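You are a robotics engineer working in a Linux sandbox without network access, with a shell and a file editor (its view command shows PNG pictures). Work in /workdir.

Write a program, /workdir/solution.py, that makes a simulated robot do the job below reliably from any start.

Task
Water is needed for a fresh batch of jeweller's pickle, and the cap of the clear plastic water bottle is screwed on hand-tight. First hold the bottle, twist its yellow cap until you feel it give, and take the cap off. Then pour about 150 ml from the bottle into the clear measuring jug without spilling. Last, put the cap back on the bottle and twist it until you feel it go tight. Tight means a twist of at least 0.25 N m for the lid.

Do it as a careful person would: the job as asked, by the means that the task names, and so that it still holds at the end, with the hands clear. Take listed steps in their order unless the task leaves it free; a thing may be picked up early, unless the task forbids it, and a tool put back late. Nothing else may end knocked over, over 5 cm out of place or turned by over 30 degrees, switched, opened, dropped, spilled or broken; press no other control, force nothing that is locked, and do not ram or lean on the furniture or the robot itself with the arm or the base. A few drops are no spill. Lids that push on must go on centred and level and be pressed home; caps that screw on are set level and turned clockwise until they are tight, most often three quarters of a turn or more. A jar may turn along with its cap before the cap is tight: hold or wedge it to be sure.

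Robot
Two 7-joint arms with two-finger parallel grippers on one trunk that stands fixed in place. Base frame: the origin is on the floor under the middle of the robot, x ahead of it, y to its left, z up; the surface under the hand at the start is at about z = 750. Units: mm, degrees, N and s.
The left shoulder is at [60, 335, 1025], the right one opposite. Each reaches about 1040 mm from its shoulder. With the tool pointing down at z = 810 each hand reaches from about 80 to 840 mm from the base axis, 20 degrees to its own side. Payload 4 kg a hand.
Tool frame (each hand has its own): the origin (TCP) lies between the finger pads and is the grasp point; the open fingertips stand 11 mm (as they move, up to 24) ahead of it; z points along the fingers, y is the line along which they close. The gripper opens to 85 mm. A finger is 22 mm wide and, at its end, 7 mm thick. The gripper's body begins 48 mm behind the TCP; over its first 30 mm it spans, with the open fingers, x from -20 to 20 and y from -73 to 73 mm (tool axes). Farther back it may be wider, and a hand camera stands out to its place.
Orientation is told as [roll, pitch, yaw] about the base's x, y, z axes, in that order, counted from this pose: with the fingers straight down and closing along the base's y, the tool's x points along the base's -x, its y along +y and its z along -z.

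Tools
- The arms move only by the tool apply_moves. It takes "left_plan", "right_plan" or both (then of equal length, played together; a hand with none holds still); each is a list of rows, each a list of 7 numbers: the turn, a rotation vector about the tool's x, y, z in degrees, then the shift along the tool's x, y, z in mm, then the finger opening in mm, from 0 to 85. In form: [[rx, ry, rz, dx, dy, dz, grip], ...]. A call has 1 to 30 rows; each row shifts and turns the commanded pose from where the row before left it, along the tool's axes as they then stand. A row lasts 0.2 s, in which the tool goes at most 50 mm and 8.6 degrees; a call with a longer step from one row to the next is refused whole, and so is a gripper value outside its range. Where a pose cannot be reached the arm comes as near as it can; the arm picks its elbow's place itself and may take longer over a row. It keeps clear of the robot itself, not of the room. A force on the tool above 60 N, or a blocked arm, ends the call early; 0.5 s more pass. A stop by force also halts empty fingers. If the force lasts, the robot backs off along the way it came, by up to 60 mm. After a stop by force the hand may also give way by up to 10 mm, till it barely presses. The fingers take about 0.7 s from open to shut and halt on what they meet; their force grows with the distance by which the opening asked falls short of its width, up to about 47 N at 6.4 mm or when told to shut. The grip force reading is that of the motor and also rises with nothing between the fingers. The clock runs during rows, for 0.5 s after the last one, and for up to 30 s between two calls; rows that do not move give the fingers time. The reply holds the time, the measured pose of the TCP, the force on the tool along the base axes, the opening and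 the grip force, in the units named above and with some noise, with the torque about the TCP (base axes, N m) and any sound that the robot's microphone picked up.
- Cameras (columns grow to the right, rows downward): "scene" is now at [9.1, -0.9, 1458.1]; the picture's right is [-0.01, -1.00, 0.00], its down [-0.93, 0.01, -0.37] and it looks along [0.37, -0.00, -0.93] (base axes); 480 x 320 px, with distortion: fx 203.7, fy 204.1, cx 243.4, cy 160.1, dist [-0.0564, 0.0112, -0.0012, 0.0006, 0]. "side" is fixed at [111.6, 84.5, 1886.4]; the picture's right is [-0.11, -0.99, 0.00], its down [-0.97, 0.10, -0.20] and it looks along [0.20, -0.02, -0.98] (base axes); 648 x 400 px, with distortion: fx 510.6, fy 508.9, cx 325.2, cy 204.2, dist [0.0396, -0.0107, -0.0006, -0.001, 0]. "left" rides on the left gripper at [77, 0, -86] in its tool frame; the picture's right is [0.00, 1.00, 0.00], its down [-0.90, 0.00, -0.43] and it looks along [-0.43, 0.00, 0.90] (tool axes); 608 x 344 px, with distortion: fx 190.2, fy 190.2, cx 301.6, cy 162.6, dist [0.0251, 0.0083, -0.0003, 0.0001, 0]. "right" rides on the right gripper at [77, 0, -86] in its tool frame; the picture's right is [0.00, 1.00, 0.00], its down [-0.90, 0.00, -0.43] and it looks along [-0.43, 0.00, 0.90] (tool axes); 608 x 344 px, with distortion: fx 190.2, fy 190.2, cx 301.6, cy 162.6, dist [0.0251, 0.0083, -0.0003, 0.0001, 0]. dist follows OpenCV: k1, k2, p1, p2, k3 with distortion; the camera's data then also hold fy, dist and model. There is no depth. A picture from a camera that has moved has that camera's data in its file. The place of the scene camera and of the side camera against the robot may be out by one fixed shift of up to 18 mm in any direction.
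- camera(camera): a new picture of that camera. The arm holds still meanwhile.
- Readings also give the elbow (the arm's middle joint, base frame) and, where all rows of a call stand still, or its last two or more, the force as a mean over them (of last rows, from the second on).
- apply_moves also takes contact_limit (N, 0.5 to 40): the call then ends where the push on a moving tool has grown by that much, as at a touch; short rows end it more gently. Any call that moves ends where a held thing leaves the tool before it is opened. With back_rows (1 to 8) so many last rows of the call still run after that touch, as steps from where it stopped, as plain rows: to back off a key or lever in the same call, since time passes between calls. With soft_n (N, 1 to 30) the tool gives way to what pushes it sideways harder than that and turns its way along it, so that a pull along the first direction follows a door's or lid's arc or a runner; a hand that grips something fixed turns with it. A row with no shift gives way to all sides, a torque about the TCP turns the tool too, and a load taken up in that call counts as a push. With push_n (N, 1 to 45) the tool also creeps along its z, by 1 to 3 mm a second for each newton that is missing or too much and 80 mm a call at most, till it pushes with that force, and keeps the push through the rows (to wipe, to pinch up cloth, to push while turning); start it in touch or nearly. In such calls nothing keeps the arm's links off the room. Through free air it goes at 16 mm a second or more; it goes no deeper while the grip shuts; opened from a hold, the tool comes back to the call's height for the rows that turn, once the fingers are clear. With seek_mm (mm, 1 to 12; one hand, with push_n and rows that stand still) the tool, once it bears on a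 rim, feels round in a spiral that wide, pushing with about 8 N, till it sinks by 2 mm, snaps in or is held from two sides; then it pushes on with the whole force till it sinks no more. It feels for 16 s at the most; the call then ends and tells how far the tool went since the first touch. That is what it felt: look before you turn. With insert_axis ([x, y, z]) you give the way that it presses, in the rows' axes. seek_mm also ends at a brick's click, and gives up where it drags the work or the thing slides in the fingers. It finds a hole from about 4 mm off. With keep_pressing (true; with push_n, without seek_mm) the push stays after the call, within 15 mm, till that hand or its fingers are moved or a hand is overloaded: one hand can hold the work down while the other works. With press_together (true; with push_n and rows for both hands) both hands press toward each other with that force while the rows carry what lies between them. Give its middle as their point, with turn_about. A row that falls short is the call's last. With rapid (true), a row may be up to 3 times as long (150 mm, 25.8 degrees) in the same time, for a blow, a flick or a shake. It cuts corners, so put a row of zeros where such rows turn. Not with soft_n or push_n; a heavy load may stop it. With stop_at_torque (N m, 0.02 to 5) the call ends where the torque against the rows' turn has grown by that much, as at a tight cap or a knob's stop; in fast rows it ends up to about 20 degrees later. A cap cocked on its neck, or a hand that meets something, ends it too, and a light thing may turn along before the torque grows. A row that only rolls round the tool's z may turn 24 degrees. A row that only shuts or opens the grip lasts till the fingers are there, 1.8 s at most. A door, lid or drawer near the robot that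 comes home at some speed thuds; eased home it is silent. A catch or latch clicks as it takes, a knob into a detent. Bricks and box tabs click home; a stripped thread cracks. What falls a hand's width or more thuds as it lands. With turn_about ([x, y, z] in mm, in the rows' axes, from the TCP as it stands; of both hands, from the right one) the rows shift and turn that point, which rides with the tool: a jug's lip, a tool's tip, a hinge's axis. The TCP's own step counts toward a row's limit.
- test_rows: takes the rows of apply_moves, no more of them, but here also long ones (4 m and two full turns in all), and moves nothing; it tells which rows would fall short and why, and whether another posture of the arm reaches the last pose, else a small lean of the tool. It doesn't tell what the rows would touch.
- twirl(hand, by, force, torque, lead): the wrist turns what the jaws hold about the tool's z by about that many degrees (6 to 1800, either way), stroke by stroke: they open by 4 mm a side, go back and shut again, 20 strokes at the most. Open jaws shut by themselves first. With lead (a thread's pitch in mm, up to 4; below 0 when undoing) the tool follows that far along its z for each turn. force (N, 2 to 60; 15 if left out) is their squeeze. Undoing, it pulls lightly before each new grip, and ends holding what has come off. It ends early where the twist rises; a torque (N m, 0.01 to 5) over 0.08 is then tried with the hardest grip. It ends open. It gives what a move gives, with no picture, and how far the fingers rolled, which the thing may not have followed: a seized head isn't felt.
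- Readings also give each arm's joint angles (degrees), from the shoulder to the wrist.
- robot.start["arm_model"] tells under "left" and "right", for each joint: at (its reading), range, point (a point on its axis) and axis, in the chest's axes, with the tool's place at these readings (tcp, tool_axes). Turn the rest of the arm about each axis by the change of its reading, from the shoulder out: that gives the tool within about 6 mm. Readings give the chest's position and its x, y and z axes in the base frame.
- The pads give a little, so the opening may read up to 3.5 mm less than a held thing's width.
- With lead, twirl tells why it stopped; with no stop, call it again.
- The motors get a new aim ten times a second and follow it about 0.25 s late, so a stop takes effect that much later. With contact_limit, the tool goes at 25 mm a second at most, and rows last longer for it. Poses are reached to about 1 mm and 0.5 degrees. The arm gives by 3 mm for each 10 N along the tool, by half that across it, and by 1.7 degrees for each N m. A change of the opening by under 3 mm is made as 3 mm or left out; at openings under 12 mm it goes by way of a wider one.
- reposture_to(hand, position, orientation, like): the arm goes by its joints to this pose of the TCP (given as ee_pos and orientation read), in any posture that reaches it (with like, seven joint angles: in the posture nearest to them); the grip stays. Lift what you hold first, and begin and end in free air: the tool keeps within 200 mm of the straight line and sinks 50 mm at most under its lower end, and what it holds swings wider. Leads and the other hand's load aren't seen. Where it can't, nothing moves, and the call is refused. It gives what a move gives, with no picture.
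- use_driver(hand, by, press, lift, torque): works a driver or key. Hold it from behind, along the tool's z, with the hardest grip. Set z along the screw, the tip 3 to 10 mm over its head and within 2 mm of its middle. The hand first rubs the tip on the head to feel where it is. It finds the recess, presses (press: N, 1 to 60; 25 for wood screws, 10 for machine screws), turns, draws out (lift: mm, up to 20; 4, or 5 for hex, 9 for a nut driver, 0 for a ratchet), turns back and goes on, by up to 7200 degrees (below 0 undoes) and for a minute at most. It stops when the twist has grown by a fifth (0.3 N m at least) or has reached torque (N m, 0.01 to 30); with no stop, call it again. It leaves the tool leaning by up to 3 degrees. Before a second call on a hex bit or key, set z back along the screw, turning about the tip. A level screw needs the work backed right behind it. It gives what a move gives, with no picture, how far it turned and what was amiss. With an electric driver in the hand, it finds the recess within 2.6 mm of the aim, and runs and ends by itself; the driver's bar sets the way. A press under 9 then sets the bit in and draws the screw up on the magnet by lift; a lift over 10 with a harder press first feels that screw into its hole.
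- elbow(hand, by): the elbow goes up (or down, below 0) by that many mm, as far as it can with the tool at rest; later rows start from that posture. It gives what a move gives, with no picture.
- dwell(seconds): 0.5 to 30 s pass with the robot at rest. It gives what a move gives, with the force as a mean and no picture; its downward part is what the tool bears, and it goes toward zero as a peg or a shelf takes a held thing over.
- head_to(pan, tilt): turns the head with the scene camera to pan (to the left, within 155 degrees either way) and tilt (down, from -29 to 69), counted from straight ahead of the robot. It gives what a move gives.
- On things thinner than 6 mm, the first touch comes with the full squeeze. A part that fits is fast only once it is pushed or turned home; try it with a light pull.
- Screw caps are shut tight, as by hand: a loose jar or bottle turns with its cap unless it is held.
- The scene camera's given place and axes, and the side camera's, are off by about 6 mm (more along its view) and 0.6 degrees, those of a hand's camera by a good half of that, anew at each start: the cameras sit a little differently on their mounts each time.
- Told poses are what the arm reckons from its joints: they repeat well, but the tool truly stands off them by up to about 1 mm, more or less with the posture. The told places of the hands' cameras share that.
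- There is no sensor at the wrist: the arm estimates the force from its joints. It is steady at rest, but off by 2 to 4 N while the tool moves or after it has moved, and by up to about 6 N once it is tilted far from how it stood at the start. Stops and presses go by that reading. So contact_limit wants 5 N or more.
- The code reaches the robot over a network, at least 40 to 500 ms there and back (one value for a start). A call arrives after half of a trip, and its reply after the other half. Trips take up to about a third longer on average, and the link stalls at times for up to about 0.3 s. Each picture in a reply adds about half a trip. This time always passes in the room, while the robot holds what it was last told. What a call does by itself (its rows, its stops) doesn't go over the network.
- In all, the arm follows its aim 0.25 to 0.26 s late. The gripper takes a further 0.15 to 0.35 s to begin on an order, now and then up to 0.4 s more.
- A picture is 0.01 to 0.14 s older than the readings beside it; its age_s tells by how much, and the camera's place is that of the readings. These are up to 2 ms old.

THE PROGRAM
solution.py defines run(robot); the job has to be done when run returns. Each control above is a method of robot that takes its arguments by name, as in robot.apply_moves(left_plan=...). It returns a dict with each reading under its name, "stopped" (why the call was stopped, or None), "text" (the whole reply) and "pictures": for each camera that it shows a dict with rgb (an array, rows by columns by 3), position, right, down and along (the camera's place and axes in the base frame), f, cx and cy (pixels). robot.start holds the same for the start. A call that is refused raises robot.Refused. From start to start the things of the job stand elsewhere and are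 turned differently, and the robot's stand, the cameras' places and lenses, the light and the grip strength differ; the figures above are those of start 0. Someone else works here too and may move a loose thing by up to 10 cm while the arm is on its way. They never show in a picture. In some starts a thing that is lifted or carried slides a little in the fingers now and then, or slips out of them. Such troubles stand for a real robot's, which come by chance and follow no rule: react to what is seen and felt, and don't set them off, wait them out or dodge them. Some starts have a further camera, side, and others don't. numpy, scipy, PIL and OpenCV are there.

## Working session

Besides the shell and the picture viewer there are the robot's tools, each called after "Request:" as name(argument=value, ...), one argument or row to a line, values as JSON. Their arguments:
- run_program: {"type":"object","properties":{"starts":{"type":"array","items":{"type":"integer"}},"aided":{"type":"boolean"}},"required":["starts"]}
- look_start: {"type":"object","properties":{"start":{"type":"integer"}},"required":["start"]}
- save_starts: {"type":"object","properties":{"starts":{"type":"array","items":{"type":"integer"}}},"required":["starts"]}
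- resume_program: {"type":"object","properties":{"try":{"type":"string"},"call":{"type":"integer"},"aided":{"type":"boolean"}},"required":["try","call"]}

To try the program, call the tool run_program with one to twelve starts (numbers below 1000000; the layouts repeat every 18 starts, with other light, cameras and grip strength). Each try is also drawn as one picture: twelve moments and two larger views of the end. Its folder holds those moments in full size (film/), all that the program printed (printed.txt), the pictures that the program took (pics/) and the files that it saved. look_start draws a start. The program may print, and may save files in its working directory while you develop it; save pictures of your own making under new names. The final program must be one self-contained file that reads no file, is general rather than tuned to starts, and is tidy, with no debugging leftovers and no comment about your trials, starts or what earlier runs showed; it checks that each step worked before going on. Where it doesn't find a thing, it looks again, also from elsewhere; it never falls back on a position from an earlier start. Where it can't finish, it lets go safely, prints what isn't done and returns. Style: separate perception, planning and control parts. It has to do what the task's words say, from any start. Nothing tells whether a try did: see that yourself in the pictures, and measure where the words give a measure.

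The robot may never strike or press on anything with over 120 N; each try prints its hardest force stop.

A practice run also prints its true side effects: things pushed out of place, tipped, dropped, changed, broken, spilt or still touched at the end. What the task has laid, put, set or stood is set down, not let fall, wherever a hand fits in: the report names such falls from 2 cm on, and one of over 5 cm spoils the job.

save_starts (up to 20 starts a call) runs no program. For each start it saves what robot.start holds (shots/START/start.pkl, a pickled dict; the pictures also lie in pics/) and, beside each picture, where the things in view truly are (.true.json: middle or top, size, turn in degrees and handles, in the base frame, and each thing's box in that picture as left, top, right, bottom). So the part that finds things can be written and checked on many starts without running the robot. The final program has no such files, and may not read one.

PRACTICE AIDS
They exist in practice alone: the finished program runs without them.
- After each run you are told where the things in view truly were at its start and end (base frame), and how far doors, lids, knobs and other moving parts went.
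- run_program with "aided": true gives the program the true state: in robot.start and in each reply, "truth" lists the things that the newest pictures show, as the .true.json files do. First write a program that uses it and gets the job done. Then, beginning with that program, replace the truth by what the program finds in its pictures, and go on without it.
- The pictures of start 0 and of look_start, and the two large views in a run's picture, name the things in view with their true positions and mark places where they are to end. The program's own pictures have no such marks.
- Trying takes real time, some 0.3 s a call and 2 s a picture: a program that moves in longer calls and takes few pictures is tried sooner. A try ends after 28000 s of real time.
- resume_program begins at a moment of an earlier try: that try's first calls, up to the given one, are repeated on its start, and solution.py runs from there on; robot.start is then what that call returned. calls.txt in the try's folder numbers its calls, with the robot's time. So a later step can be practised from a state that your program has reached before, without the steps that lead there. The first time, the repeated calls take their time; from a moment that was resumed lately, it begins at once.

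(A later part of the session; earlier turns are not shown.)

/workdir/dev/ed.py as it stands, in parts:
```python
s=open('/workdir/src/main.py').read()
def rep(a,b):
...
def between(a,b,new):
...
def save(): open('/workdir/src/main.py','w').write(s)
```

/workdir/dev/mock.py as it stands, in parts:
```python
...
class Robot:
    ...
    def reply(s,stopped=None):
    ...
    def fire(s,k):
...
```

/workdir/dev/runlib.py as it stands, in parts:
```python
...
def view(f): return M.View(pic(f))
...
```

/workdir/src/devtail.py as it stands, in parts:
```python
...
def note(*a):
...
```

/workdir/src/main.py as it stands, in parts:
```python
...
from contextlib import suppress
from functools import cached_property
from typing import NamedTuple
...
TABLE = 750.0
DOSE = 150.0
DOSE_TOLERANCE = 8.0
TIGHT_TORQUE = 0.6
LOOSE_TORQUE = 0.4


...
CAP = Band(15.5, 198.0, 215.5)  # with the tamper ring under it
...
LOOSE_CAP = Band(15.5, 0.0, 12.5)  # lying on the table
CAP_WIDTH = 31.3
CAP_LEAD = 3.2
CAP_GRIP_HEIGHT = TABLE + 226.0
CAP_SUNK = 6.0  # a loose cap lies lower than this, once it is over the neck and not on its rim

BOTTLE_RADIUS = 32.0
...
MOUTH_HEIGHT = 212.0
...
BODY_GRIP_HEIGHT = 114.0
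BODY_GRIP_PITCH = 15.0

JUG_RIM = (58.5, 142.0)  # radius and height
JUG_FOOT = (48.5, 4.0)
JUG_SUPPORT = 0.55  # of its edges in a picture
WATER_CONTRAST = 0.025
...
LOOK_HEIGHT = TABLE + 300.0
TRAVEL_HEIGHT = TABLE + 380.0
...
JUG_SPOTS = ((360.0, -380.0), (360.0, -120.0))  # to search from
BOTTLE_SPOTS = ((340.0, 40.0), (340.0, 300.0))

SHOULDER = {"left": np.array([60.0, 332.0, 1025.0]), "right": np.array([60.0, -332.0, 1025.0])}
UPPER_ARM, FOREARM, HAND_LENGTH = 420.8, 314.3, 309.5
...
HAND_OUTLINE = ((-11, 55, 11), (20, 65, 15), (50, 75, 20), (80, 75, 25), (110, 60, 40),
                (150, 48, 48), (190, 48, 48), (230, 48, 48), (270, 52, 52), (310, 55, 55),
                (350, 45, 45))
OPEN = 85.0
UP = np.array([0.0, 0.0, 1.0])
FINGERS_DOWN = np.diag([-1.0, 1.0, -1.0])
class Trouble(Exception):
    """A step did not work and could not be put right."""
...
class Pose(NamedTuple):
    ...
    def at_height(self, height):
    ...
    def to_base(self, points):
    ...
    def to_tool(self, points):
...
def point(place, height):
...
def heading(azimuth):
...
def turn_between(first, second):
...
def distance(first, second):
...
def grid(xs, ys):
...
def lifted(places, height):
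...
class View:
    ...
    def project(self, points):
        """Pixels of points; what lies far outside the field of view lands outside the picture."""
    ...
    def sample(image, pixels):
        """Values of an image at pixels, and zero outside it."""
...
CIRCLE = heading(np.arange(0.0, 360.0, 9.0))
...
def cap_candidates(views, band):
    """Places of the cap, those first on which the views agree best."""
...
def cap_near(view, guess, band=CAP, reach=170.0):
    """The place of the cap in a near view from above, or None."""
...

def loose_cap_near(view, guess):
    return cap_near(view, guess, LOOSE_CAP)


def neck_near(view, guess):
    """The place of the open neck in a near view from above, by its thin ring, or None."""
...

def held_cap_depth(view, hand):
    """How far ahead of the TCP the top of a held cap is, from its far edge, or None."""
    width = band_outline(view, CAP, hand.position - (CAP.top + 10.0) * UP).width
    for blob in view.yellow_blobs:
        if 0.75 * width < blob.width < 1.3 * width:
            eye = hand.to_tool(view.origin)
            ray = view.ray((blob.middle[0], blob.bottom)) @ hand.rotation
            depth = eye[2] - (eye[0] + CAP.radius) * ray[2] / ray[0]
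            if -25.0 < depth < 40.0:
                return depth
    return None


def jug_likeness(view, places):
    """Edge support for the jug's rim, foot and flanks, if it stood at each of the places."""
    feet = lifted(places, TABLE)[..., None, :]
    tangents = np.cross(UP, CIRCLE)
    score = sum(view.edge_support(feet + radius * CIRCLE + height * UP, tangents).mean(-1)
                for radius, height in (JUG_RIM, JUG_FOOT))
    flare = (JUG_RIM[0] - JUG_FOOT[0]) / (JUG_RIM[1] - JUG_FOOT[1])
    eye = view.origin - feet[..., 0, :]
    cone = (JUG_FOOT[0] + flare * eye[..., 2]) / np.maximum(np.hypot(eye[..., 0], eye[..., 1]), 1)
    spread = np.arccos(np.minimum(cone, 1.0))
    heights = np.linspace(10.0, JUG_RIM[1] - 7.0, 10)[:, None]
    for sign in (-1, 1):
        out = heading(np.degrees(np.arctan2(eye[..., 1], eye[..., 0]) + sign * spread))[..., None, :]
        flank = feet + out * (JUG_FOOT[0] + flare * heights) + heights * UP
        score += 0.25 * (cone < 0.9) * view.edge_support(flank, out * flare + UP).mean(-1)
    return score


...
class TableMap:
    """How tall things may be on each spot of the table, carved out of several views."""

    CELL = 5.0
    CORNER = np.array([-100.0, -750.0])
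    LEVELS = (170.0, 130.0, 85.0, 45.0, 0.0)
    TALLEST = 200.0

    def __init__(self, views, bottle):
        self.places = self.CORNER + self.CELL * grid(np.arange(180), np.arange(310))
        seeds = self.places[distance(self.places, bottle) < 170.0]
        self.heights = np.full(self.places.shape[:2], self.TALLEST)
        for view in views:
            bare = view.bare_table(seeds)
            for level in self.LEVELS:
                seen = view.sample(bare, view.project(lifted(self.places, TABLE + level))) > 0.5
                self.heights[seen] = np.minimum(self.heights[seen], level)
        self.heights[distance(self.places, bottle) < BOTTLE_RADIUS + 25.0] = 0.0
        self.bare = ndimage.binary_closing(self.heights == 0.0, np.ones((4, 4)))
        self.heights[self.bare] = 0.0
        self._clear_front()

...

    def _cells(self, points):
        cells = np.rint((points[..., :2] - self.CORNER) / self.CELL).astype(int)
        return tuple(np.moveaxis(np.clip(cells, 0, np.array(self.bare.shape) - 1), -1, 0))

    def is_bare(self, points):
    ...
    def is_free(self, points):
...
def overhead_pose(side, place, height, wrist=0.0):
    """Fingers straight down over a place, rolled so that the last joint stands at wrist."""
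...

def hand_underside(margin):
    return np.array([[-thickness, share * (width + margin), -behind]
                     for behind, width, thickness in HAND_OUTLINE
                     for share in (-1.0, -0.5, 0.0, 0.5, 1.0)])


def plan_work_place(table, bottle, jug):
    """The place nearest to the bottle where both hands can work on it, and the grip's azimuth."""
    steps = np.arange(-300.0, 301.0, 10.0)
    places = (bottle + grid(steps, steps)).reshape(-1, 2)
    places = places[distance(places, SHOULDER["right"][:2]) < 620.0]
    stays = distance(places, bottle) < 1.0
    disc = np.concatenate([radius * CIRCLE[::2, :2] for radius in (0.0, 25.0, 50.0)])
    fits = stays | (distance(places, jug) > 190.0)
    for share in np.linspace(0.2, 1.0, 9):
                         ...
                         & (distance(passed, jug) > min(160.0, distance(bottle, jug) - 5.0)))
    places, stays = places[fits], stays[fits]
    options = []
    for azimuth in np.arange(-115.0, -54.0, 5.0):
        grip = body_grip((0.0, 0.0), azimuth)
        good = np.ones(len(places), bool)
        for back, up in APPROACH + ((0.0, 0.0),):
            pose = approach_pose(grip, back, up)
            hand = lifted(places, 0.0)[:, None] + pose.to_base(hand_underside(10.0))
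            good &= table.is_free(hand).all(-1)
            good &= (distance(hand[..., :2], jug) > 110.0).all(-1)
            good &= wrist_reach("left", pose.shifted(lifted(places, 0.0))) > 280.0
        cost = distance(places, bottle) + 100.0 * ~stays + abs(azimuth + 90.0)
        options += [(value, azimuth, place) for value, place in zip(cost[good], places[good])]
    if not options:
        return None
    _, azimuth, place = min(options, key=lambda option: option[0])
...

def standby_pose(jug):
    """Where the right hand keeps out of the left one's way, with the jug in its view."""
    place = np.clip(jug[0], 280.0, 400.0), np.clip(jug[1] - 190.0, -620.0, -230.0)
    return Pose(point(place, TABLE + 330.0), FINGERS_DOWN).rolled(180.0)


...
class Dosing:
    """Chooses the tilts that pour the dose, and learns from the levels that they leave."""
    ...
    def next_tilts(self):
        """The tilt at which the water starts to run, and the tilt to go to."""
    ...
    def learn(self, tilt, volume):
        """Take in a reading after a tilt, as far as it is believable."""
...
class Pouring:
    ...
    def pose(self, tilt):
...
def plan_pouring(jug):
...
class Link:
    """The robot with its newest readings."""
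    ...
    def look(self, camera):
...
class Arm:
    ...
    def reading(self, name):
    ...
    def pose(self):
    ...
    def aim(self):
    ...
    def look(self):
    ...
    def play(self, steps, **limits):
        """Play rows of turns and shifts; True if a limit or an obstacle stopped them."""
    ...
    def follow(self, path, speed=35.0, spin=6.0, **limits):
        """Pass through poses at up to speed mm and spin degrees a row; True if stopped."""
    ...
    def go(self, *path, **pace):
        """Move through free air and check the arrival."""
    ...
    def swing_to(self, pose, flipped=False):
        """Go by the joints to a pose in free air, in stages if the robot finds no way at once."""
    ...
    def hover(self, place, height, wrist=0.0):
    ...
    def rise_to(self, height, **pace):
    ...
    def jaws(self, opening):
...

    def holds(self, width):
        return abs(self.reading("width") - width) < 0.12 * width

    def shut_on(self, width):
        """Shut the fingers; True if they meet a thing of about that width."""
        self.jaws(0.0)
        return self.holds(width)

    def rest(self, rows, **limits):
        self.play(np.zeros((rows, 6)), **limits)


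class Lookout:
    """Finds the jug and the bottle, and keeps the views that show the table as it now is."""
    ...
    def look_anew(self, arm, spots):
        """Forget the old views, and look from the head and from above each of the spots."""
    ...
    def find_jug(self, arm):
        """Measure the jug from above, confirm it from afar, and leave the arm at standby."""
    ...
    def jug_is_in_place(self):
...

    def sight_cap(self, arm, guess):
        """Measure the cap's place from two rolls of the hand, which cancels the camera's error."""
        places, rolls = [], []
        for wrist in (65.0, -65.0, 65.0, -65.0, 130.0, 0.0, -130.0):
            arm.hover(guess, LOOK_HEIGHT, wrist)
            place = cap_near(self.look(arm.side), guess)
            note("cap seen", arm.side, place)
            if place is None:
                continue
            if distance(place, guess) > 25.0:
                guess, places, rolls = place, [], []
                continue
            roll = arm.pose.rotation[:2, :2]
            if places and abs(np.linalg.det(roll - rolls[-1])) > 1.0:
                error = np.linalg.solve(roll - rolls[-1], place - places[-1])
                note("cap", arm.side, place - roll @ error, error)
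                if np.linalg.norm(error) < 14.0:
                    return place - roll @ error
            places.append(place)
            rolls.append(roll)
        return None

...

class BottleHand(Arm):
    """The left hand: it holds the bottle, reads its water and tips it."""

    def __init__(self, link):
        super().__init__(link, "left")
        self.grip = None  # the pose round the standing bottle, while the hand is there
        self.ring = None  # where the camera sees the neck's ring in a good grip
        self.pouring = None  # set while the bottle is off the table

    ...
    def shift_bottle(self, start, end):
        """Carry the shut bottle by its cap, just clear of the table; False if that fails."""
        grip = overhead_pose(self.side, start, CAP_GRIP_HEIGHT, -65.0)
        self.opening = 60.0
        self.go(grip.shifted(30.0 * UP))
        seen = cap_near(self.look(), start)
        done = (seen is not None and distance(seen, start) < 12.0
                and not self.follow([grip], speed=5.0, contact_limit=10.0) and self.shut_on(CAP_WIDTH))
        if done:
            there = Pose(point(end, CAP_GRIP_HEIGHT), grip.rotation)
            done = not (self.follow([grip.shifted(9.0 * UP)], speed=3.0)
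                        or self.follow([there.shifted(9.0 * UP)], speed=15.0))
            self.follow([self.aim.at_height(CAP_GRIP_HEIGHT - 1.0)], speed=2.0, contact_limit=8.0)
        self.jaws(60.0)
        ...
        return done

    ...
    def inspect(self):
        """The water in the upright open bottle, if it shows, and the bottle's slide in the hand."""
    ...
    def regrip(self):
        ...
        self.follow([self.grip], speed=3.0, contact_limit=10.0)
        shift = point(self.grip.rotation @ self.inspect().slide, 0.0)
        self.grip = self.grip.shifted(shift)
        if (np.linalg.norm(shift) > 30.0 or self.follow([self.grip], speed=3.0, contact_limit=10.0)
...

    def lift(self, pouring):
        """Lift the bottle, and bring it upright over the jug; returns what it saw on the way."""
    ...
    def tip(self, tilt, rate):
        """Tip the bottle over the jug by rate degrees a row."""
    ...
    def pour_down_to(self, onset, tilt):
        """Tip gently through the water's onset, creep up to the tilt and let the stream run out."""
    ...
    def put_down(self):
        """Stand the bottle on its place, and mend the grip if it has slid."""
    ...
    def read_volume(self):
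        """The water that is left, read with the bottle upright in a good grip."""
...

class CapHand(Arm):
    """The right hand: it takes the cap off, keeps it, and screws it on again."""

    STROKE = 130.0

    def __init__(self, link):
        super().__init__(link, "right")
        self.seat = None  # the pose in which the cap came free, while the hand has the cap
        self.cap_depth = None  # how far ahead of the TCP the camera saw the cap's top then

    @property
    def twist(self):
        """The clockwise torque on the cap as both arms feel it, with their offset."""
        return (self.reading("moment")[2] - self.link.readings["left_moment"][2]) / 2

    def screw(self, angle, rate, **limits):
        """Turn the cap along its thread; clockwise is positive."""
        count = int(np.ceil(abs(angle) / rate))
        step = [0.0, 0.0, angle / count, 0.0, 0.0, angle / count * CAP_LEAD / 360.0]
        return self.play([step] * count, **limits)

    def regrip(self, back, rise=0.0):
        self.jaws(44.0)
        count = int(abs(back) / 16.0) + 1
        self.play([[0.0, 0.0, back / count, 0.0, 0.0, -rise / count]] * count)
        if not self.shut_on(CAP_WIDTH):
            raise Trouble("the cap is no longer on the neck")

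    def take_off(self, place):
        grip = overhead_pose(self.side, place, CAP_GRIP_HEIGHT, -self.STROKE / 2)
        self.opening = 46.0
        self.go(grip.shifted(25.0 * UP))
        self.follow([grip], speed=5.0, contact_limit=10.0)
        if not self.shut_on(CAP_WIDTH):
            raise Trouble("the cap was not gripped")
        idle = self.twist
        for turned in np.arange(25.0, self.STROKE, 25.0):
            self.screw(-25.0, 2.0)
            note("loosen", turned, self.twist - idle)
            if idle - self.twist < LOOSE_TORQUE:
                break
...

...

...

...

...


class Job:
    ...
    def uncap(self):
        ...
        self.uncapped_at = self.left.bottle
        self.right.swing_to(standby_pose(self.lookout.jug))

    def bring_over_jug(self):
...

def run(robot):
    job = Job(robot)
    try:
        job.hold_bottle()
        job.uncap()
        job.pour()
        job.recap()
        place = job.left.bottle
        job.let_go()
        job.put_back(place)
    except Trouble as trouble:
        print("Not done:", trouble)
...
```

```bash
cd /workdir/src && cat > /tmp/e.py <<'E'
from ed import *
rep('''TIGHT_TORQUE = 0.6
LOOSE_TORQUE = 0.4
''','''TIGHT_TORQUE = 0.65
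FIRM_TORQUE = 0.4
LEAST_TURN = 200.0  # a cap that binds sooner is cocked
''')
rep('''CAP_SUNK = 6.0 ''','''CAP_REST_HEIGHT = TABLE + 23.0  # the same grip, with the cap on the table
CAP_SLIDE_LIMIT = 8.0
CAP_SUNK = 6.0 ''')
rep('''BODY_GRIP_PITCH = 15.0
''','''BODY_GRIP_PITCH = 15.0
BODY_GRIP_DRAG = 3.8  # the closing fingers lean the neck this far away from the hand
BOTTLE_SLIDE_LIMIT = 14.0
''')
rep('''JUG_SUPPORT = 0.55''','''JUG_HANDLE_REACH = 105.0
JUG_SUPPORT = 0.55''')
rep('''BOTTLE_SPOTS = ((340.0, 40.0), (340.0, 300.0))
''','''BOTTLE_SPOTS = ((340.0, 40.0), (340.0, 300.0))
CAP_SPOTS = ((340.0, -220.0), (340.0, 20.0))
''')
rep('''OPEN = 85.0
''','''CAMERA_OUTLINE = ((100, -25, -65), (100, 25, -65), (60, -25, -65), (60, 25, -65))
OPEN = 85.0
''')
between('def held_cap_depth(','def jug_likeness(','''def held_cap_depth(view, hand):
    """How far ahead of the TCP the top of a held cap is, from its far edge, or None."""
    depths = np.arange(-25.0, 30.0, 0.25)
    edges = CAP.radius * heading(np.arange(160.0, 201.0, 5.0)) + depths[:, None, None] * UP
    colour = view.sample(view.yellowness, view.project(hand.to_base(edges))).mean(-1)
    rise = ndimage.gaussian_filter1d(np.clip(colour, 0.13, 0.38), 4.0, order=1)
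    return depths[np.argmax(rise)] if rise.max() > 0.006 else None


''')
rep('''    """How tall things may be on each spot of the table, carved out of several views."""
''','''    """How tall things may be on each spot of the table, carved out of several views.

    The thing that is to be handled, at the given place, is left out.
    """
''')
rep('def __init__(self, views, bottle):','def __init__(self, views, place):')
rep('distance(self.places, bottle) < 170.0','distance(self.places, place) < 170.0')
rep('distance(self.places, bottle) < BOTTLE_RADIUS + 25.0','distance(self.places, place) < BOTTLE_RADIUS + 25.0')
rep('''    def _cells(self, points):''','''    def add(self, place, radius, height):
        covered = distance(self.places, place[:2]) < radius
        self.heights[covered] = np.maximum(self.heights[covered], height)
        self.bare[covered] = False

    def _cells(self, points):''')
between('def hand_underside(','def plan_work_place(','''def hand_surface(margin, faces):
    """Points on the hand's back (face -1), on its camera's side (face 1) or on both."""
    return np.array([[face * thickness, share * (width + margin), -behind]
                     for behind, width, thickness in HAND_OUTLINE
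                     for share in (-1.0, -0.5, 0.0, 0.5, 1.0) for face in faces])


''')
rep('hand_underside(10.0)','hand_surface(10.0, (-1,))')
rep('''def standby_pose(jug):''','''def add_work_place(table, grip, jug):
    """Enter the jug, the bottle and the left hand that holds it in a map."""
    table.add(jug, JUG_HANDLE_REACH, JUG_RIM[1] + 10.0)
    table.add(grip.position, BOTTLE_RADIUS + 25.0, MOUTH_HEIGHT + 20.0)
    for behind, width, _ in HAND_OUTLINE:
        table.add(grip.to_base((0.0, 0.0, -behind)), width + 20.0, TRAVEL_HEIGHT - TABLE)
    return table


def blockage(table, places, rotation):
    """How many points of a hand would meet something if it reached down to each of the places."""
    outline = np.concatenate([hand_surface(0.0, (-1, 1)), CAMERA_OUTLINE])
    hand = lifted(places, CAP_REST_HEIGHT)[..., None, :] + outline @ rotation.T
    return (~table.is_free(hand)).sum(-1)


def plan_cap_rest(table, bottle, rotation):
    """A roomy spot near the bottle for the right hand to lay the cap on, or None."""
    steps = np.arange(-350.0, 351.0, 10.0)
    places = (bottle + grid(steps, steps)).reshape(-1, 2)
    reach = distance(places, SHOULDER["right"][:2])
    places = places[(reach > 250.0) & (reach < 620.0) & (places[:, 1] < bottle[1])]
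    places = places[blockage(table, places, rotation) == 0]
    room = np.zeros(len(places))
    for radius in np.arange(0.0, 81.0, 10.0):
        bare = table.is_bare(places[:, None] + radius * CIRCLE[:, :2]).all(-1)
        room[bare & (room >= radius - 10.0)] = radius
    places, room = places[room >= 30.0], room[room >= 30.0]
    return places[np.argmin(distance(places, bottle) - 2.0 * room)] if len(places) else None


def plan_cap_pick(table, place):
    """The right hand round a cap on the table, rolled to where it has the most room."""
    poses = [overhead_pose("right", place, CAP_REST_HEIGHT, wrist)
             for wrist in (65.0, 35.0, 95.0, 5.0, 125.0, -25.0, -55.0, -85.0, -115.0)]
    return min(poses, key=lambda pose: blockage(table, place, pose.rotation))


def standby_pose(jug):''')

between('    def holds(self, width):','    def rest(self, rows','''    def holds(self, width):
        return 0.94 * width < self.reading("width") < 1.12 * width

    def shut_on(self, width):
        """Feel for a thing of about that width, and grip it hard only if it is there."""
        for opening in (0.9 * width, 0.0):
            self.jaws(opening)
            if not self.holds(width):
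                return False
        return True

''')
between('    def sight_cap(self, arm, guess):','class BottleHand(Arm):','''    def sight(self, arm, guess, finder):
        """Measure a place from two rolls of the hand, which cancels the camera's error."""
        places, rolls = [], []
        for wrist in (65.0, -65.0, 65.0, -65.0, 130.0, 0.0, -130.0):
            arm.hover(guess, LOOK_HEIGHT, -wrist if arm.side == "right" else wrist)
            place = finder(self.look(arm.side), guess)
            note("seen", arm.side, place)
            if place is None:
                continue
            if distance(place, guess) > 25.0:
                guess, places, rolls = place, [], []
                continue
            roll = arm.pose.rotation[:2, :2]
            if places and abs(np.linalg.det(roll - rolls[-1])) > 1.0:
                error = np.linalg.solve(roll - rolls[-1], place - places[-1])
                note("sighted", arm.side, place - roll @ error, error)
                if np.linalg.norm(error) < 14.0:
                    return place - roll @ error
            places.append(place)
            rolls.append(roll)
        return None

    def find_cap(self, arm, band, spots):
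        """The place of the cap, shut on the bottle or loose as the band tells, or None."""
        for sweep in ((), spots, spots[::-1]):
            if sweep:
                self.look_anew(arm, sweep)
            for guess in cap_candidates(self.views, band)[:2]:
                place = self.sight(arm, guess, partial(cap_near, band=band))
                if place is not None:
                    return place
        return None


''')
rep('from functools import cached_property','from functools import cached_property, partial')
rep('''def loose_cap_near(view, guess):
    return cap_near(view, guess, LOOSE_CAP)


''','')
rep('''        shift = point(self.grip.rotation @ self.inspect().slide, 0.0)
''','''        slide = self.inspect().slide + (0.0, 0.0, BODY_GRIP_DRAG)
        shift = point(self.grip.rotation @ slide, 0.0)
''')

s=open('main.py').read() if False else None
between('class CapHand(Arm):','def run(robot):','''class CapHand(Arm):
    """The right hand: it takes the cap off, lays it aside, and screws it on again."""

    STROKE = 130.0
    GAP = 46.0  # the opening round the cap

    def __init__(self, link):
        super().__init__(link, "right")
        self.aloft = False  # whether it has lifted the cap off the neck or the table
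        self.cap_depth = None  # how far ahead of the TCP the camera saw the cap's top before that

    @property
    def carries_cap(self):
        return self.aloft and self.holds(CAP_WIDTH)

    @property
    def twist(self):
        """The clockwise torque on the cap as both arms feel it, with their offset."""
        return (self.reading("moment")[2] - self.link.readings["left_moment"][2]) / 2

    def screw(self, angle, rate, **limits):
        """Turn the cap along its thread; clockwise is positive."""
        count = int(np.ceil(abs(angle) / rate))
        step = [0.0, 0.0, angle / count, 0.0, 0.0, angle / count * CAP_LEAD / 360.0]
        return self.play([step] * count, **limits)

    def take(self, grip):
        """Come down on the cap from above; True if it is then in the fingers."""
        self.opening = self.GAP
        self.go(grip.at_height(self.aim.position[2]), speed=20.0)
        if not self.follow([grip.shifted(25.0 * UP)], speed=12.0):
            self.follow([grip], speed=5.0, contact_limit=10.0)
        return self.pose.position[2] < grip.position[2] + 4.0 and self.shut_on(CAP_WIDTH)

    def regrip(self, back, rise=0.0):
        self.jaws(self.GAP)
        count = int(abs(back) / 16.0) + 1
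        self.play([[0.0, 0.0, back / count, 0.0, 0.0, -rise / count]] * count)
        if not self.shut_on(CAP_WIDTH):
            raise Trouble("the cap is no longer on the neck")

    def take_off(self, place):
        """Twist the cap till it gives, unscrew it stroke by stroke, and lift it off the neck."""
        if not self.take(overhead_pose(self.side, place, CAP_GRIP_HEIGHT, -self.STROKE / 2)):
            raise Trouble("the cap was not gripped")
        idle = self.twist
        for turned in np.arange(25.0, self.STROKE, 25.0):
            self.screw(-25.0, 2.0)
            note("loosen", turned, self.twist - idle)
            if idle - self.twist < FIRM_TORQUE:
                break
        else:
            raise Trouble("the cap did not give")
        self.screw(turned - self.STROKE, 8.0)
        for stroke in range(6):
            self.regrip(self.STROKE)
            self.screw(-self.STROKE, 8.0)
            if stroke and self._lifts_off():
                return
        raise Trouble("the cap did not come off")

    def _lifts_off(self):
        seat = self.aim
        self.cap_depth = held_cap_depth(self.look(), self.pose)
        stopped = self.follow([seat.shifted(14.0 * UP)], speed=2.0, contact_limit=10.0)
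        if stopped and self.holds(CAP_WIDTH):
            self.follow([seat], speed=2.0)
            return False
        self.aloft = True
        return True

    def lay_down(self, place):
        rest = Pose(point(place, CAP_REST_HEIGHT), self.aim.rotation)
        path = [rest.at_height(self.aim.position[2]), rest.shifted(20.0 * UP)]
        if not self.follow(path, speed=12.0):
            self.follow([rest.shifted(-2.0 * UP)], speed=2.0, contact_limit=6.0)
        self.withdraw()

    def pick_up(self, grip):
        if not self.take(grip):
            self.withdraw()
            return
        self.cap_depth = held_cap_depth(self.look(), self.pose)
        self.aloft = True
        self.follow([grip.at_height(CAP_GRIP_HEIGHT + 22.0)], speed=12.0)

    def set_on(self, neck):
        """Lower the cap over the neck, and grip it there by its wall alone; False if that fails."""
        above = overhead_pose(self.side, neck, CAP_GRIP_HEIGHT + 22.0, self.STROKE / 2)
        if not self.carries_cap or self.follow([above], speed=12.0):
            return False
        depth = held_cap_depth(self.look(), self.pose)
        slide = 0.0 if None in (depth, self.cap_depth) else self.cap_depth - depth
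        if slide > CAP_SLIDE_LIMIT:
            return False
        sunk = CAP_GRIP_HEIGHT + CAP_SUNK - slide
        self.follow([above.at_height(sunk + 7.0)], speed=4.0, contact_limit=6.0)
        self.follow([above.at_height(sunk - 8.0)], speed=1.0, contact_limit=6.0)
        self.rest(4, push_n=5.0)
        note("set on", slide, self.pose.position[2] - sunk)
        if self.pose.position[2] > sunk:
            self.rest(4, push_n=8.0, seek_mm=5.0)
            note("sought", self.pose.position[2] - sunk, self.pose.position - above.position)
        if self.pose.position[2] > sunk or not self.carries_cap:
            self.follow([self.aim.at_height(above.position[2])], speed=4.0)
            return False
        self.aloft = False
        if abs(slide) > 2.5:
            self.regrip(0.0, CAP_GRIP_HEIGHT + 2.0 - self.pose.position[2])
        return True

    def tighten(self):
        """Screw the cap down stroke by stroke till it is tight; returns how far it was turned."""
        total = torque = 0.0
        for _ in range(7):
            start, idle, was_firm = self.aim, self.twist, torque > FIRM_TORQUE
            self.screw(self.STROKE, 4.0, stop_at_torque=FIRM_TORQUE)
            for _ in range(13):
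                note("twist", self.twist - idle)
                if not FIRM_TORQUE / 2 < self.twist - idle < TIGHT_TORQUE:
                    break
                self.screw(2.0, 2.0)
            torque, turned = self.twist - idle, turn_between(start.rotation, self.aim.rotation)[2]
            total += turned
            note("stroke", total, torque)
            if torque > (FIRM_TORQUE if was_firm else TIGHT_TORQUE):
                return total
            self.regrip(-turned, CAP_GRIP_HEIGHT + 1.0 - self.pose.position[2])
        raise Trouble("the cap did not go tight")

    def withdraw(self):
        self.jaws(self.GAP)
        self.aloft = False
        self.rise_to(LOOK_HEIGHT, speed=20.0)


class Job:
    """The steps of the job."""

    def __init__(self, robot):
        link = Link(robot)
        self.lookout, self.left, self.right = Lookout(link), BottleHand(link), CapHand(link)
        self.home = None  # where the bottle stood, if it had to be moved
        self.cap = None  # where the loose cap was laid

    def hold_bottle(self):
        """Grip the bottle from its side, after moving it to where there is room if need be."""
        self.lookout.find_jug(self.right)
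        for attempt in range(5):
            if attempt:
                self.left.rise_to(TRAVEL_HEIGHT)
                self.lookout.look_anew(self.left, BOTTLE_SPOTS)
            bottle = self.lookout.find_cap(self.left, CAP, BOTTLE_SPOTS)
            if bottle is None:
                raise Trouble("the bottle was not found")
            plan = plan_work_place(TableMap(self.lookout.views, bottle), bottle, self.lookout.jug)
            note("work place", plan)
            if plan is not None:
                place, azimuth = plan
                if distance(place, bottle) > 1.0:
                    self.home = bottle
                    shifted = self.left.shift_bottle(bottle, place)
                    place = self.lookout.sight(self.left, place, cap_near) if shifted else None
                if place is not None and self.left.take(place, azimuth):
                    return
        raise Trouble("the bottle could not be gripped")

    def map_round(self, place):
        return add_work_place(TableMap(self.lookout.views, place), self.left.grip, self.lookout.jug)

    def lay_cap_aside(self):
        """Lay the cap on the table; where there is no room, the hand keeps it."""
        if self.right.carries_cap:
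            bottle = self.left.bottle
            self.cap = plan_cap_rest(self.map_round(bottle), bottle, self.right.pose.rotation)
            note("cap rest", self.cap)
            if self.cap is None:
                self.right.follow([self.right.aim.at_height(LOOK_HEIGHT)], speed=12.0)
            else:
                self.right.lay_down(self.cap)
        else:
            self.right.withdraw()

    def fetch_cap(self):
        guess = self.left.bottle if self.cap is None else self.cap
        place = self.lookout.sight(self.right, guess, partial(cap_near, band=LOOSE_CAP))
        if place is None:
            self.lookout.look_anew(self.right, CAP_SPOTS[:1])
            place = self.lookout.find_cap(self.right, LOOSE_CAP, CAP_SPOTS)
        if place is None:
            raise Trouble("the cap was not found")
        self.right.pick_up(plan_cap_pick(self.map_round(place), place))

    def uncap(self):
        self.hold_bottle()
        cap = self.lookout.sight(self.right, self.left.bottle, cap_near)
        if cap is None:
            raise Trouble("the right hand did not find the cap")
        self.right.take_off(cap)
        self.lay_cap_aside()

    def bring_over_jug(self):
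        """Have the bottle over the jug in a safe grip; returns what was seen of it on the way."""
        if not self.lookout.jug_is_in_place():
            self.left.put_down()
            self.lookout.views = []
            self.lookout.find_jug(self.right)
        seen = []
        for attempt in range(3):
            if self.left.pouring is None:
                seen += self.left.lift(plan_pouring(self.lookout.jug))
                if attempt < 2 and np.linalg.norm(seen[-1].slide) > BOTTLE_SLIDE_LIMIT:
                    self.left.put_down()
        return seen

    def pour(self):
        """Pour most of the dose, learn from it how the bottle pours, then pour the rest."""
        self.right.swing_to(standby_pose(self.lookout.jug))
        seen = [self.left.inspect(), *self.bring_over_jug()]
        volumes = [each.volume for each in seen if each.volume and not each.has_slid]
        if not volumes:
            raise Trouble("the water's level was not seen")
        dosing = Dosing(np.median(volumes))
        for _ in range(6):
            self.bring_over_jug()
            onset, tilt = dosing.next_tilts()
            self.left.tip(onset - 15.0, 4.0)
            if not self.lookout.jug_is_in_place():
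                continue
            reached = self.left.pour_down_to(onset, tilt)
            dosing.learn(reached, self.left.read_volume())
            note("poured", dosing.poured, "corr", dosing.lag)
            if dosing.poured > DOSE - DOSE_TOLERANCE:
                break
        if abs(dosing.poured - DOSE) > 3.0 * DOSE_TOLERANCE:
            raise Trouble(f"{dosing.poured:.0f} ml were poured")

    def recap(self):
        self.left.put_down()
        for _ in range(5):
            neck = self.lookout.sight(self.right, self.left.bottle, neck_near)
            if neck is None:
                raise Trouble("the bottle's neck was not found")
            if not self.right.carries_cap:
                self.fetch_cap()
            if self.right.set_on(neck):
                if self.right.tighten() > LEAST_TURN:
                    return
                self.right.withdraw()
                self.right.take_off(neck)
            self.lay_cap_aside()
        raise Trouble("the cap did not go on straight")

    def let_go(self):
        """Set down what the hands hold, and take them away."""
        for step in (self.left.put_down, self.lay_cap_aside, self.park_right, self.left.withdraw):
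            with suppress(Trouble):
                step()

    def park_right(self):
        if self.lookout.jug is not None:
            self.right.swing_to(standby_pose(self.lookout.jug))

    def put_back(self, place):
        """Return the shut bottle to where it stood, if it was moved far."""
        if self.home is not None and distance(place, self.home) > 45.0:
            with suppress(Trouble):
                place = self.lookout.sight(self.left, place, cap_near)
                if place is not None:
                    self.left.shift_bottle(place, self.home)


def attempt(step, what):
    try:
        step()
    except Trouble as trouble:
        print(f"Not done: {what} ({trouble})")
        return False
    return True


''')
import ed
i=ed.s.index('def run(robot):') if hasattr(ed,'s') else None
save()
E
cat ../dev/ed.py; PYTHONPATH=../dev python3 /tmp/e.py; python3 - <<'E'
s=open('/workdir/src/main.py').read()
s=s[:s.index('def run(robot):')]+'''def run(robot):
    job = Job(robot)
    shut_at = None
    if attempt(job.uncap, "taking the cap off, pouring and capping"):
        attempt(job.pour, "pouring the water")
        if attempt(job.recap, "screwing the cap on"):
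            shut_at = job.left.bottle
    job.let_go()
    if shut_at is not None:
        job.put_back(shut_at)
'''
s=s.replace('''        self.right.swing_to(standby_pose(self.lookout.jug))
        seen = [''','''        self.park_right()
        seen = [''')
open('/workdir/src/main.py','w').write(s)
E
cat ../dev/mock.py
```

```text
s=open('/workdir/src/main.py').read()
def rep(a,b):
    global s
    assert s.count(a)>=1,a
    s=s.replace(a,b)
def between(a,b,new):
    global s
    i=s.index(a); j=s.index(b,i); s=s[:i]+new+s[j:]
def save(): open('/workdir/src/main.py','w').write(s)
"""Kinematic mock with stubbed perception: checks the control logic only."""
import sys; sys.path.insert(0,'/workdir/src')
import numpy as np, main as M
from scipy.spatial.transform import Rotation as Rot
V='-v' in sys.argv
M.note=(lambda *a:print('   #',*a)) if V else (lambda *a:None)
class Robot:
    class Refused(Exception): pass
    def __init__(s,ev):
        s.ev=dict(ev); s.n=0; s.pose={'left':M.Pose(np.array([430,457,1141.]),M.FINGERS_DOWN),'right':M.Pose(np.array([372,-56,1160.]),M.FINGERS_DOWN)}
        s.w={'left':85.,'right':85.}; s.foot=np.array([300,150,750.]); s.jug=np.array([330,-200.]); s.held=None; s.cap='on'; s.thread=270.; s.vol=350.; s.injug=0; s.slide=np.zeros(3); s.capslide=0; s.tq=0; s.capxy=None; s.capup=True; s.seeks=0
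        s.start=s.reply(); s.start['pictures']={'scene':s.pic()}
    def pic(s): return dict(rgb=np.zeros((4,4,3)),position=[0,0,1500],right=[0,-1,0],down=[-1,0,0],along=[0,0,-1],f=200,cx=2,cy=2)
    def reply(s,stopped=None):
        r={'stopped':stopped,'text':''}
        for h,p in s.pose.items():
            r.update({h+'_ee_pos':p.position.tolist(),h+'_orientation':Rot.from_matrix(p.rotation@M.FINGERS_DOWN).as_euler('xyz',degrees=True).tolist(),h+'_width':s.w[h],h+'_moment':[0,0,s.tq*(1 if h=='right' else -1)],h+'_contact_force':[0,0,0],h+'_joint angles':M.joint_angles(h,p).tolist()})
        return r
    def fire(s,k):
        if s.ev.get(k): s.ev[k]-=1; V and print('  EVENT',k); return True
    def camera(s,camera): s.n+=1; return {'pictures':{camera:s.pic()}}
    def head_to(s,**k): return s.reply()
    def dwell(s,**k): return s.reply()
    def reposture_to(s,hand,position,orientation,like):
        s.n+=1; s.pose[hand]=M.Pose(np.array(position),Rot.from_euler('xyz',orientation,degrees=True).as_matrix()@M.FINGERS_DOWN)
        if hand=='left' and s.pose[hand].rotation[2,2]>-.5 and s.fire('bottle_moved'): s.foot+=(30,-50,0)
        if hand=='right' and s.cap=='hand':
            if s.fire('cap_slide'): s.capslide+=6
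            if s.fire('cap_drop'): s.cap='table'; s.w['right']=0; s.capxy=s.foot[:2]+(40,-110); s.capup=not s.fire('cap_upside_down')
        return s.reply()
    def apply_moves(s,**k):
        s.n+=1; h='left' if 'left_plan' in k else 'right'; rows=np.array(k[h+'_plan']); assert 1<=len(rows)<=30
        for r in rows:
            assert np.linalg.norm(r[3:6])<=50 and np.linalg.norm(r[:3])<=(24 if abs(r[:2]).max()<1e-9 else 8.6) and 0<=r[6]<=85,r
            old=s.pose[h]; p=s.pose[h]=M.Pose(old.to_base(r[3:6]),old.rotation@M.turn(r[:3],1.)); near=M.distance(p.position[:2],s.foot[:2])<10
            if r[6]>0:
                s.w[h]=r[6]; s.tq=0 if h=='right' else s.tq
                if h=='left' and s.held is not None: s.held=None; s.foot[2]=750; s.slide*=0
                if h=='right' and s.cap=='hand': s.cap='on' if near else 'table'; s.capxy=p.position[:2]; s.capslide=0
            elif s.w[h]>0 and not(h=='left' and s.held is not None) and s.w[h] not in(31.3,59.):
                if h=='left': s.w[h]=(31.3 if p.position[2]>950 else 59.) if near else 0; s.held=p.to_tool(s.foot) if near else None
                elif s.cap=='table' and M.distance(p.position[:2],s.capxy)<8 and p.position[2]<790: s.w[h]=31.3; s.cap='hand'; s.capslide=0
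                else: s.w[h]=31.3 if near and s.cap=='on' else 0
            if h=='left' and s.held is not None:
                s.foot=p.to_base(s.held); t=np.degrees(np.arccos(np.clip(-(p.rotation@s.held)[2]/np.linalg.norm(s.held),-1,1)))
                if s.foot[2]<749 and t<10: s.foot[2]=750; s.pose[h]=old; return s.reply('contact')
                if 30<t<40 and s.fire('jug_moved'): s.jug+=(-40,60)
                if 50<t<60 and s.fire('bottle_slide'): s.held+=p.rotation.T@(s.foot-p.position)/114*5
                if t>40 and s.cap!='on' and M.volume_kept(t-2.4)<s.vol:
                    lip=s.foot+212*(p.position-s.foot)/np.linalg.norm(s.held); d=s.vol-M.volume_kept(t-2.4); s.vol-=d; s.injug+=d*(M.distance(lip[:2],s.jug)<45)
            if h=='right' and s.w[h]==31.3:
                if s.cap=='hand' and near and p.position[2]+s.capslide<(985 if s.ev.get('rim') else 979)+(0 if s.capup else 10):
                    s.pose[h]=p.at_height((985 if s.ev.get('rim') else 979)+(0 if s.capup else 10)-s.capslide)
                    if 'contact_limit' in k: return s.reply('contact')
                if 'seek_mm' in k and s.capup and s.fire('rim'): s.pose[h]=p.at_height(979-s.capslide)
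                if s.cap=='hand' and near and p.position[2]<983 and r[2]>1: s.cap='on'; s.thread=0
                if s.cap=='on':
                    s.thread+=r[2]; s.tq=max(0,s.thread-(100 if s.ev.get('cocked') and s.vol<350 else 270))*.08
                    if s.thread<0 and s.vol<350: s.fire('cocked')
                    if s.tq>k.get('stop_at_torque',9): return s.reply('torque')
                    if p.position[2]>984 and r[5]<-1:
                        if s.thread>0: return s.reply('contact')
                        s.cap='hand'
        return s.reply()
def go(ev):
    R=Robot(ev)
    def cap_near(v,g,*a,**k):
        loose=any(x is getattr(M,'LOOSE_CAP',0) for x in (*a,*k.values())); p=(R.capxy if R.cap=='table' else None) if loose else (R.foot[:2] if R.cap=='on' else None)
        return None if p is None or M.distance(p,g)>170 else p.copy()
    M.cap_near=cap_near
    M.cap_candidates=lambda v,*a,**k:[] if R.ev.get('no_bottle') else [R.capxy+9] if R.cap=='table' else [R.foot[:2]+9]
    M.best_jug_place=lambda v,m,sp:(R.jug.copy(),.9) if (abs(R.jug-m)<=np.array(sp)+8).all() and not R.ev.get('no_jug') else (np.array(m,float),.2)
    M.cap_is_at=lambda v,p:M.distance(p,R.foot[:2])<15
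    M.band_offset=lambda v,b,f,*a:R.foot-f+R.pose['left'].rotation@[2,1,3]
    M.water_level=lambda v,f:(2+R.vol/2.8274,.06 if not(R.vol<350 and R.fire('blind')) else 0.01)
    M.held_cap_depth=lambda v,p:12-R.capslide if R.cap=='hand' else None
    M.TableMap=lambda *a:None
    M.plan_work_place=lambda t,b,j:(b+((0,-60) if R.fire('shift') else 0),-90.)
    for k,f in STUBS.items(): setattr(M,k,f(R))
    M.run(R)
    print(ev,'calls',R.n,'jug %.0f spilt %.0f'%(R.injug,350-R.vol-R.injug),'cap',R.cap,round(R.thread),'foot',R.foot.round(),'hands',[(round(p.position[2]),R.w[h]) for h,p in R.pose.items()],'unfired',[k for k,v in R.ev.items() if v])
STUBS={}
if __name__=='__main__':
    evs=[{a:1 for a in x.split('+')} for x in sys.argv[1:] if x!='-v'] or [{},{'shift':1},{'bottle_moved':1},{'jug_moved':1},{'jug_moved':2},{'bottle_slide':1},{'bottle_slide':5},{'cap_slide':1,'rim':1},{'blind':9},{'cocked':1},{'cap_drop':1},{'no_jug':1},{'no_bottle':1}]
    for ev in evs: go(ev)
```

```bash
cd /workdir/src && cat > /tmp/e.py <<'E'
from ed import *
rep("-wrist if arm.side == \"right\" else wrist)","wrist)")
rep('''        self.go(grip.at_height(self.aim.position[2]), speed=20.0)
''','''        self.swing_to(grip.at_height(LOOK_HEIGHT))
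''')
rep('''        self.opening = 60.0
        self.go(grip.shifted(30.0 * UP))''','''        self.opening = 60.0
        self.swing_to(grip.at_height(LOOK_HEIGHT))
        self.go(grip.shifted(30.0 * UP))''')
rep('-55.0, -85.0, -115.0)]','-55.0, -85.0)]')
save()
E
PYTHONPATH=../dev python3 /tmp/e.py; cd ../dev; python3 - <<'E'
s=open('mock.py').read()
a=s.index("            if r[6]>0:"); b=s.index("            if h=='left' and s.held is not None:\n")
s=s[:a]+'''            if h=='left': tw=s.w[h] if s.held is not None else (31.3 if 950<p.position[2]<990 and s.cap=='on' else 59. if p.position[2]<900 else 0) if near else 0
            else: tw=31.3 if s.cap=='hand' or (s.cap=='table' and M.distance(p.position[:2],s.capxy)<8 and p.position[2]<790) or (s.cap=='on' and near and p.position[2]<990) else 0
            if r[6]>tw:
                s.w[h]=r[6]; s.tq=0 if h=='right' else s.tq
                if h=='left' and s.held is not None: s.held=None; s.foot[2]=750; s.slide*=0
                if h=='right' and s.cap=='hand':
                    if not near and p.position[2]>790: print('  CAP LET FALL')
                    s.cap='on' if near else 'table'; s.capxy=p.position[:2]; s.capslide=0; s.thread=0 if near else s.thread
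            else:
                s.w[h]=tw
                if h=='left' and s.held is None and tw: s.held=p.to_tool(s.foot)
                if h=='right' and s.cap=='table' and tw: s.cap='hand'; s.capslide=0
            if h=='right' and s.cap=='hand' and 850<p.position[2]<870:
                up=p.position[2]>old.position[2]+1
                if up and s.fire('cap_slide'): s.capslide+=6
                if up and s.fire('cap_slide_far'): s.capslide+=12
                if s.fire('cap_drop') or (up and s.fire('cap_drop_late')): s.cap='table'; s.w['right']=0; s.capxy=p.position[:2]+(40,-110); s.capup=not s.fire('cap_upside_down'); return s.reply('left the tool')
'''+s[b:]
a=s.index("        if hand=='right' and s.cap=='hand':"); b=s.index("        return s.reply()\n    def apply")
s=s[:a]+s[b:]
s=s.replace("    M.TableMap=lambda *a:None\n","    M.TableMap=lambda *a:None; M.add_work_place=lambda *a:None; M.blockage=lambda *a:0\n    M.plan_cap_rest=lambda t,b,r:None if R.ev.get('no_rest') else b+(60,-140)\n    M.neck_near=lambda v,g:R.foot[:2].copy()\n")
s=s.replace("R.foot-f+R.pose['left'].rotation@[2,1,3]","R.foot-f+R.pose['left'].rotation@[2,1,3+3.8*(R.held is not None)]")
s=s.replace("12-R.capslide if R.cap=='hand' else None","12-R.capslide if R.w['right']==31.3 else None")
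s=s.replace("{'cap_drop':1},","{'cap_drop':1},{'cap_drop_late':1},{'cap_slide_far':2},{'no_rest':1},{'cap_drop':1,'cap_upside_down':1},")
s=s.replace("[(round(p.position[2]),R.w[h])","[(round(p.position[2]),round(R.w[h]))")
open('mock.py','w').write(s)
E
python3 mock.py 2>&1 | tail -30
```

```text
{} calls 124 jug 150 spilt 0 cap on 280 foot [300. 150. 750.] hands [(1130, 85), (1080, 46)] unfired []
{'shift': 1} calls 154 jug 150 spilt 0 cap on 280 foot [300. 150. 750.] hands [(1050, 60), (1080, 46)] unfired []
{'bottle_moved': 1} calls 141 jug 150 spilt 0 cap on 280 foot [330. 100. 750.] hands [(1130, 85), (1080, 46)] unfired []
{'jug_moved': 1} calls 148 jug 150 spilt 0 cap on 280 foot [300. 150. 750.] hands [(1130, 85), (1080, 46)] unfired []
{'jug_moved': 2} calls 148 jug 150 spilt 0 cap on 280 foot [300. 150. 750.] hands [(1130, 85), (1080, 46)] unfired []
{'bottle_slide': 1} calls 145 jug 150 spilt 0 cap on 280 foot [300. 150. 750.] hands [(1130, 85), (1080, 46)] unfired []
{'bottle_slide': 5} calls 145 jug 150 spilt 0 cap on 280 foot [300. 150. 750.] hands [(1130, 85), (1080, 46)] unfired []
{'cap_slide': 1, 'rim': 1} calls 129 jug 150 spilt 0 cap on 280 foot [300. 150. 750.] hands [(1130, 85), (1080, 46)] unfired []
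{'blind': 9} calls 140 jug 141 spilt 0 cap on 280 foot [300. 150. 750.] hands [(1130, 85), (1080, 46)] unfired ['blind']
Not done: screwing the cap on (the cap did not give)
{'cocked': 1} calls 123 jug 150 spilt 0 cap on -17 foot [300. 150. 750.] hands [(1130, 85), (1080, 46)] unfired []
{'cap_drop': 1} calls 125 jug 150 spilt 0 cap on 280 foot [300. 150. 750.] hands [(1130, 85), (1080, 46)] unfired []
{'cap_drop_late': 1} calls 143 jug 150 spilt 0 cap on 280 foot [300. 150. 750.] hands [(1130, 85), (1080, 46)] unfired []
{'cap_slide_far': 2} calls 146 jug 150 spilt 0 cap on 280 foot [300. 150. 750.] hands [(1130, 85), (1080, 46)] unfired []
{'no_rest': 1} calls 110 jug 150 spilt 0 cap on 280 foot [300. 150. 750.] hands [(1130, 85), (1080, 46)] unfired ['no_rest']
Not done: screwing the cap on (the cap did not go on straight)
{'cap_drop': 1, 'cap_upside_down': 1} calls 224 jug 150 spilt 0 cap table -120 foot [300. 150. 750.] hands [(1130, 85), (1080, 46)] unfired []
Not done: taking the cap off, pouring and capping (the jug was not found)
{'no_jug': 1} calls 30 jug 0 spilt 0 cap on 270 foot [300. 150. 750.] hands [(1141, 85), (1080, 46)] unfired ['no_jug']
Not done: taking the cap off, pouring and capping (the bottle was not found)
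{'no_bottle': 1} calls 20 jug 0 spilt 0 cap on 270 foot [300. 150. 750.] hands [(1130, 85), (1080, 46)] unfired ['no_bottle']
```

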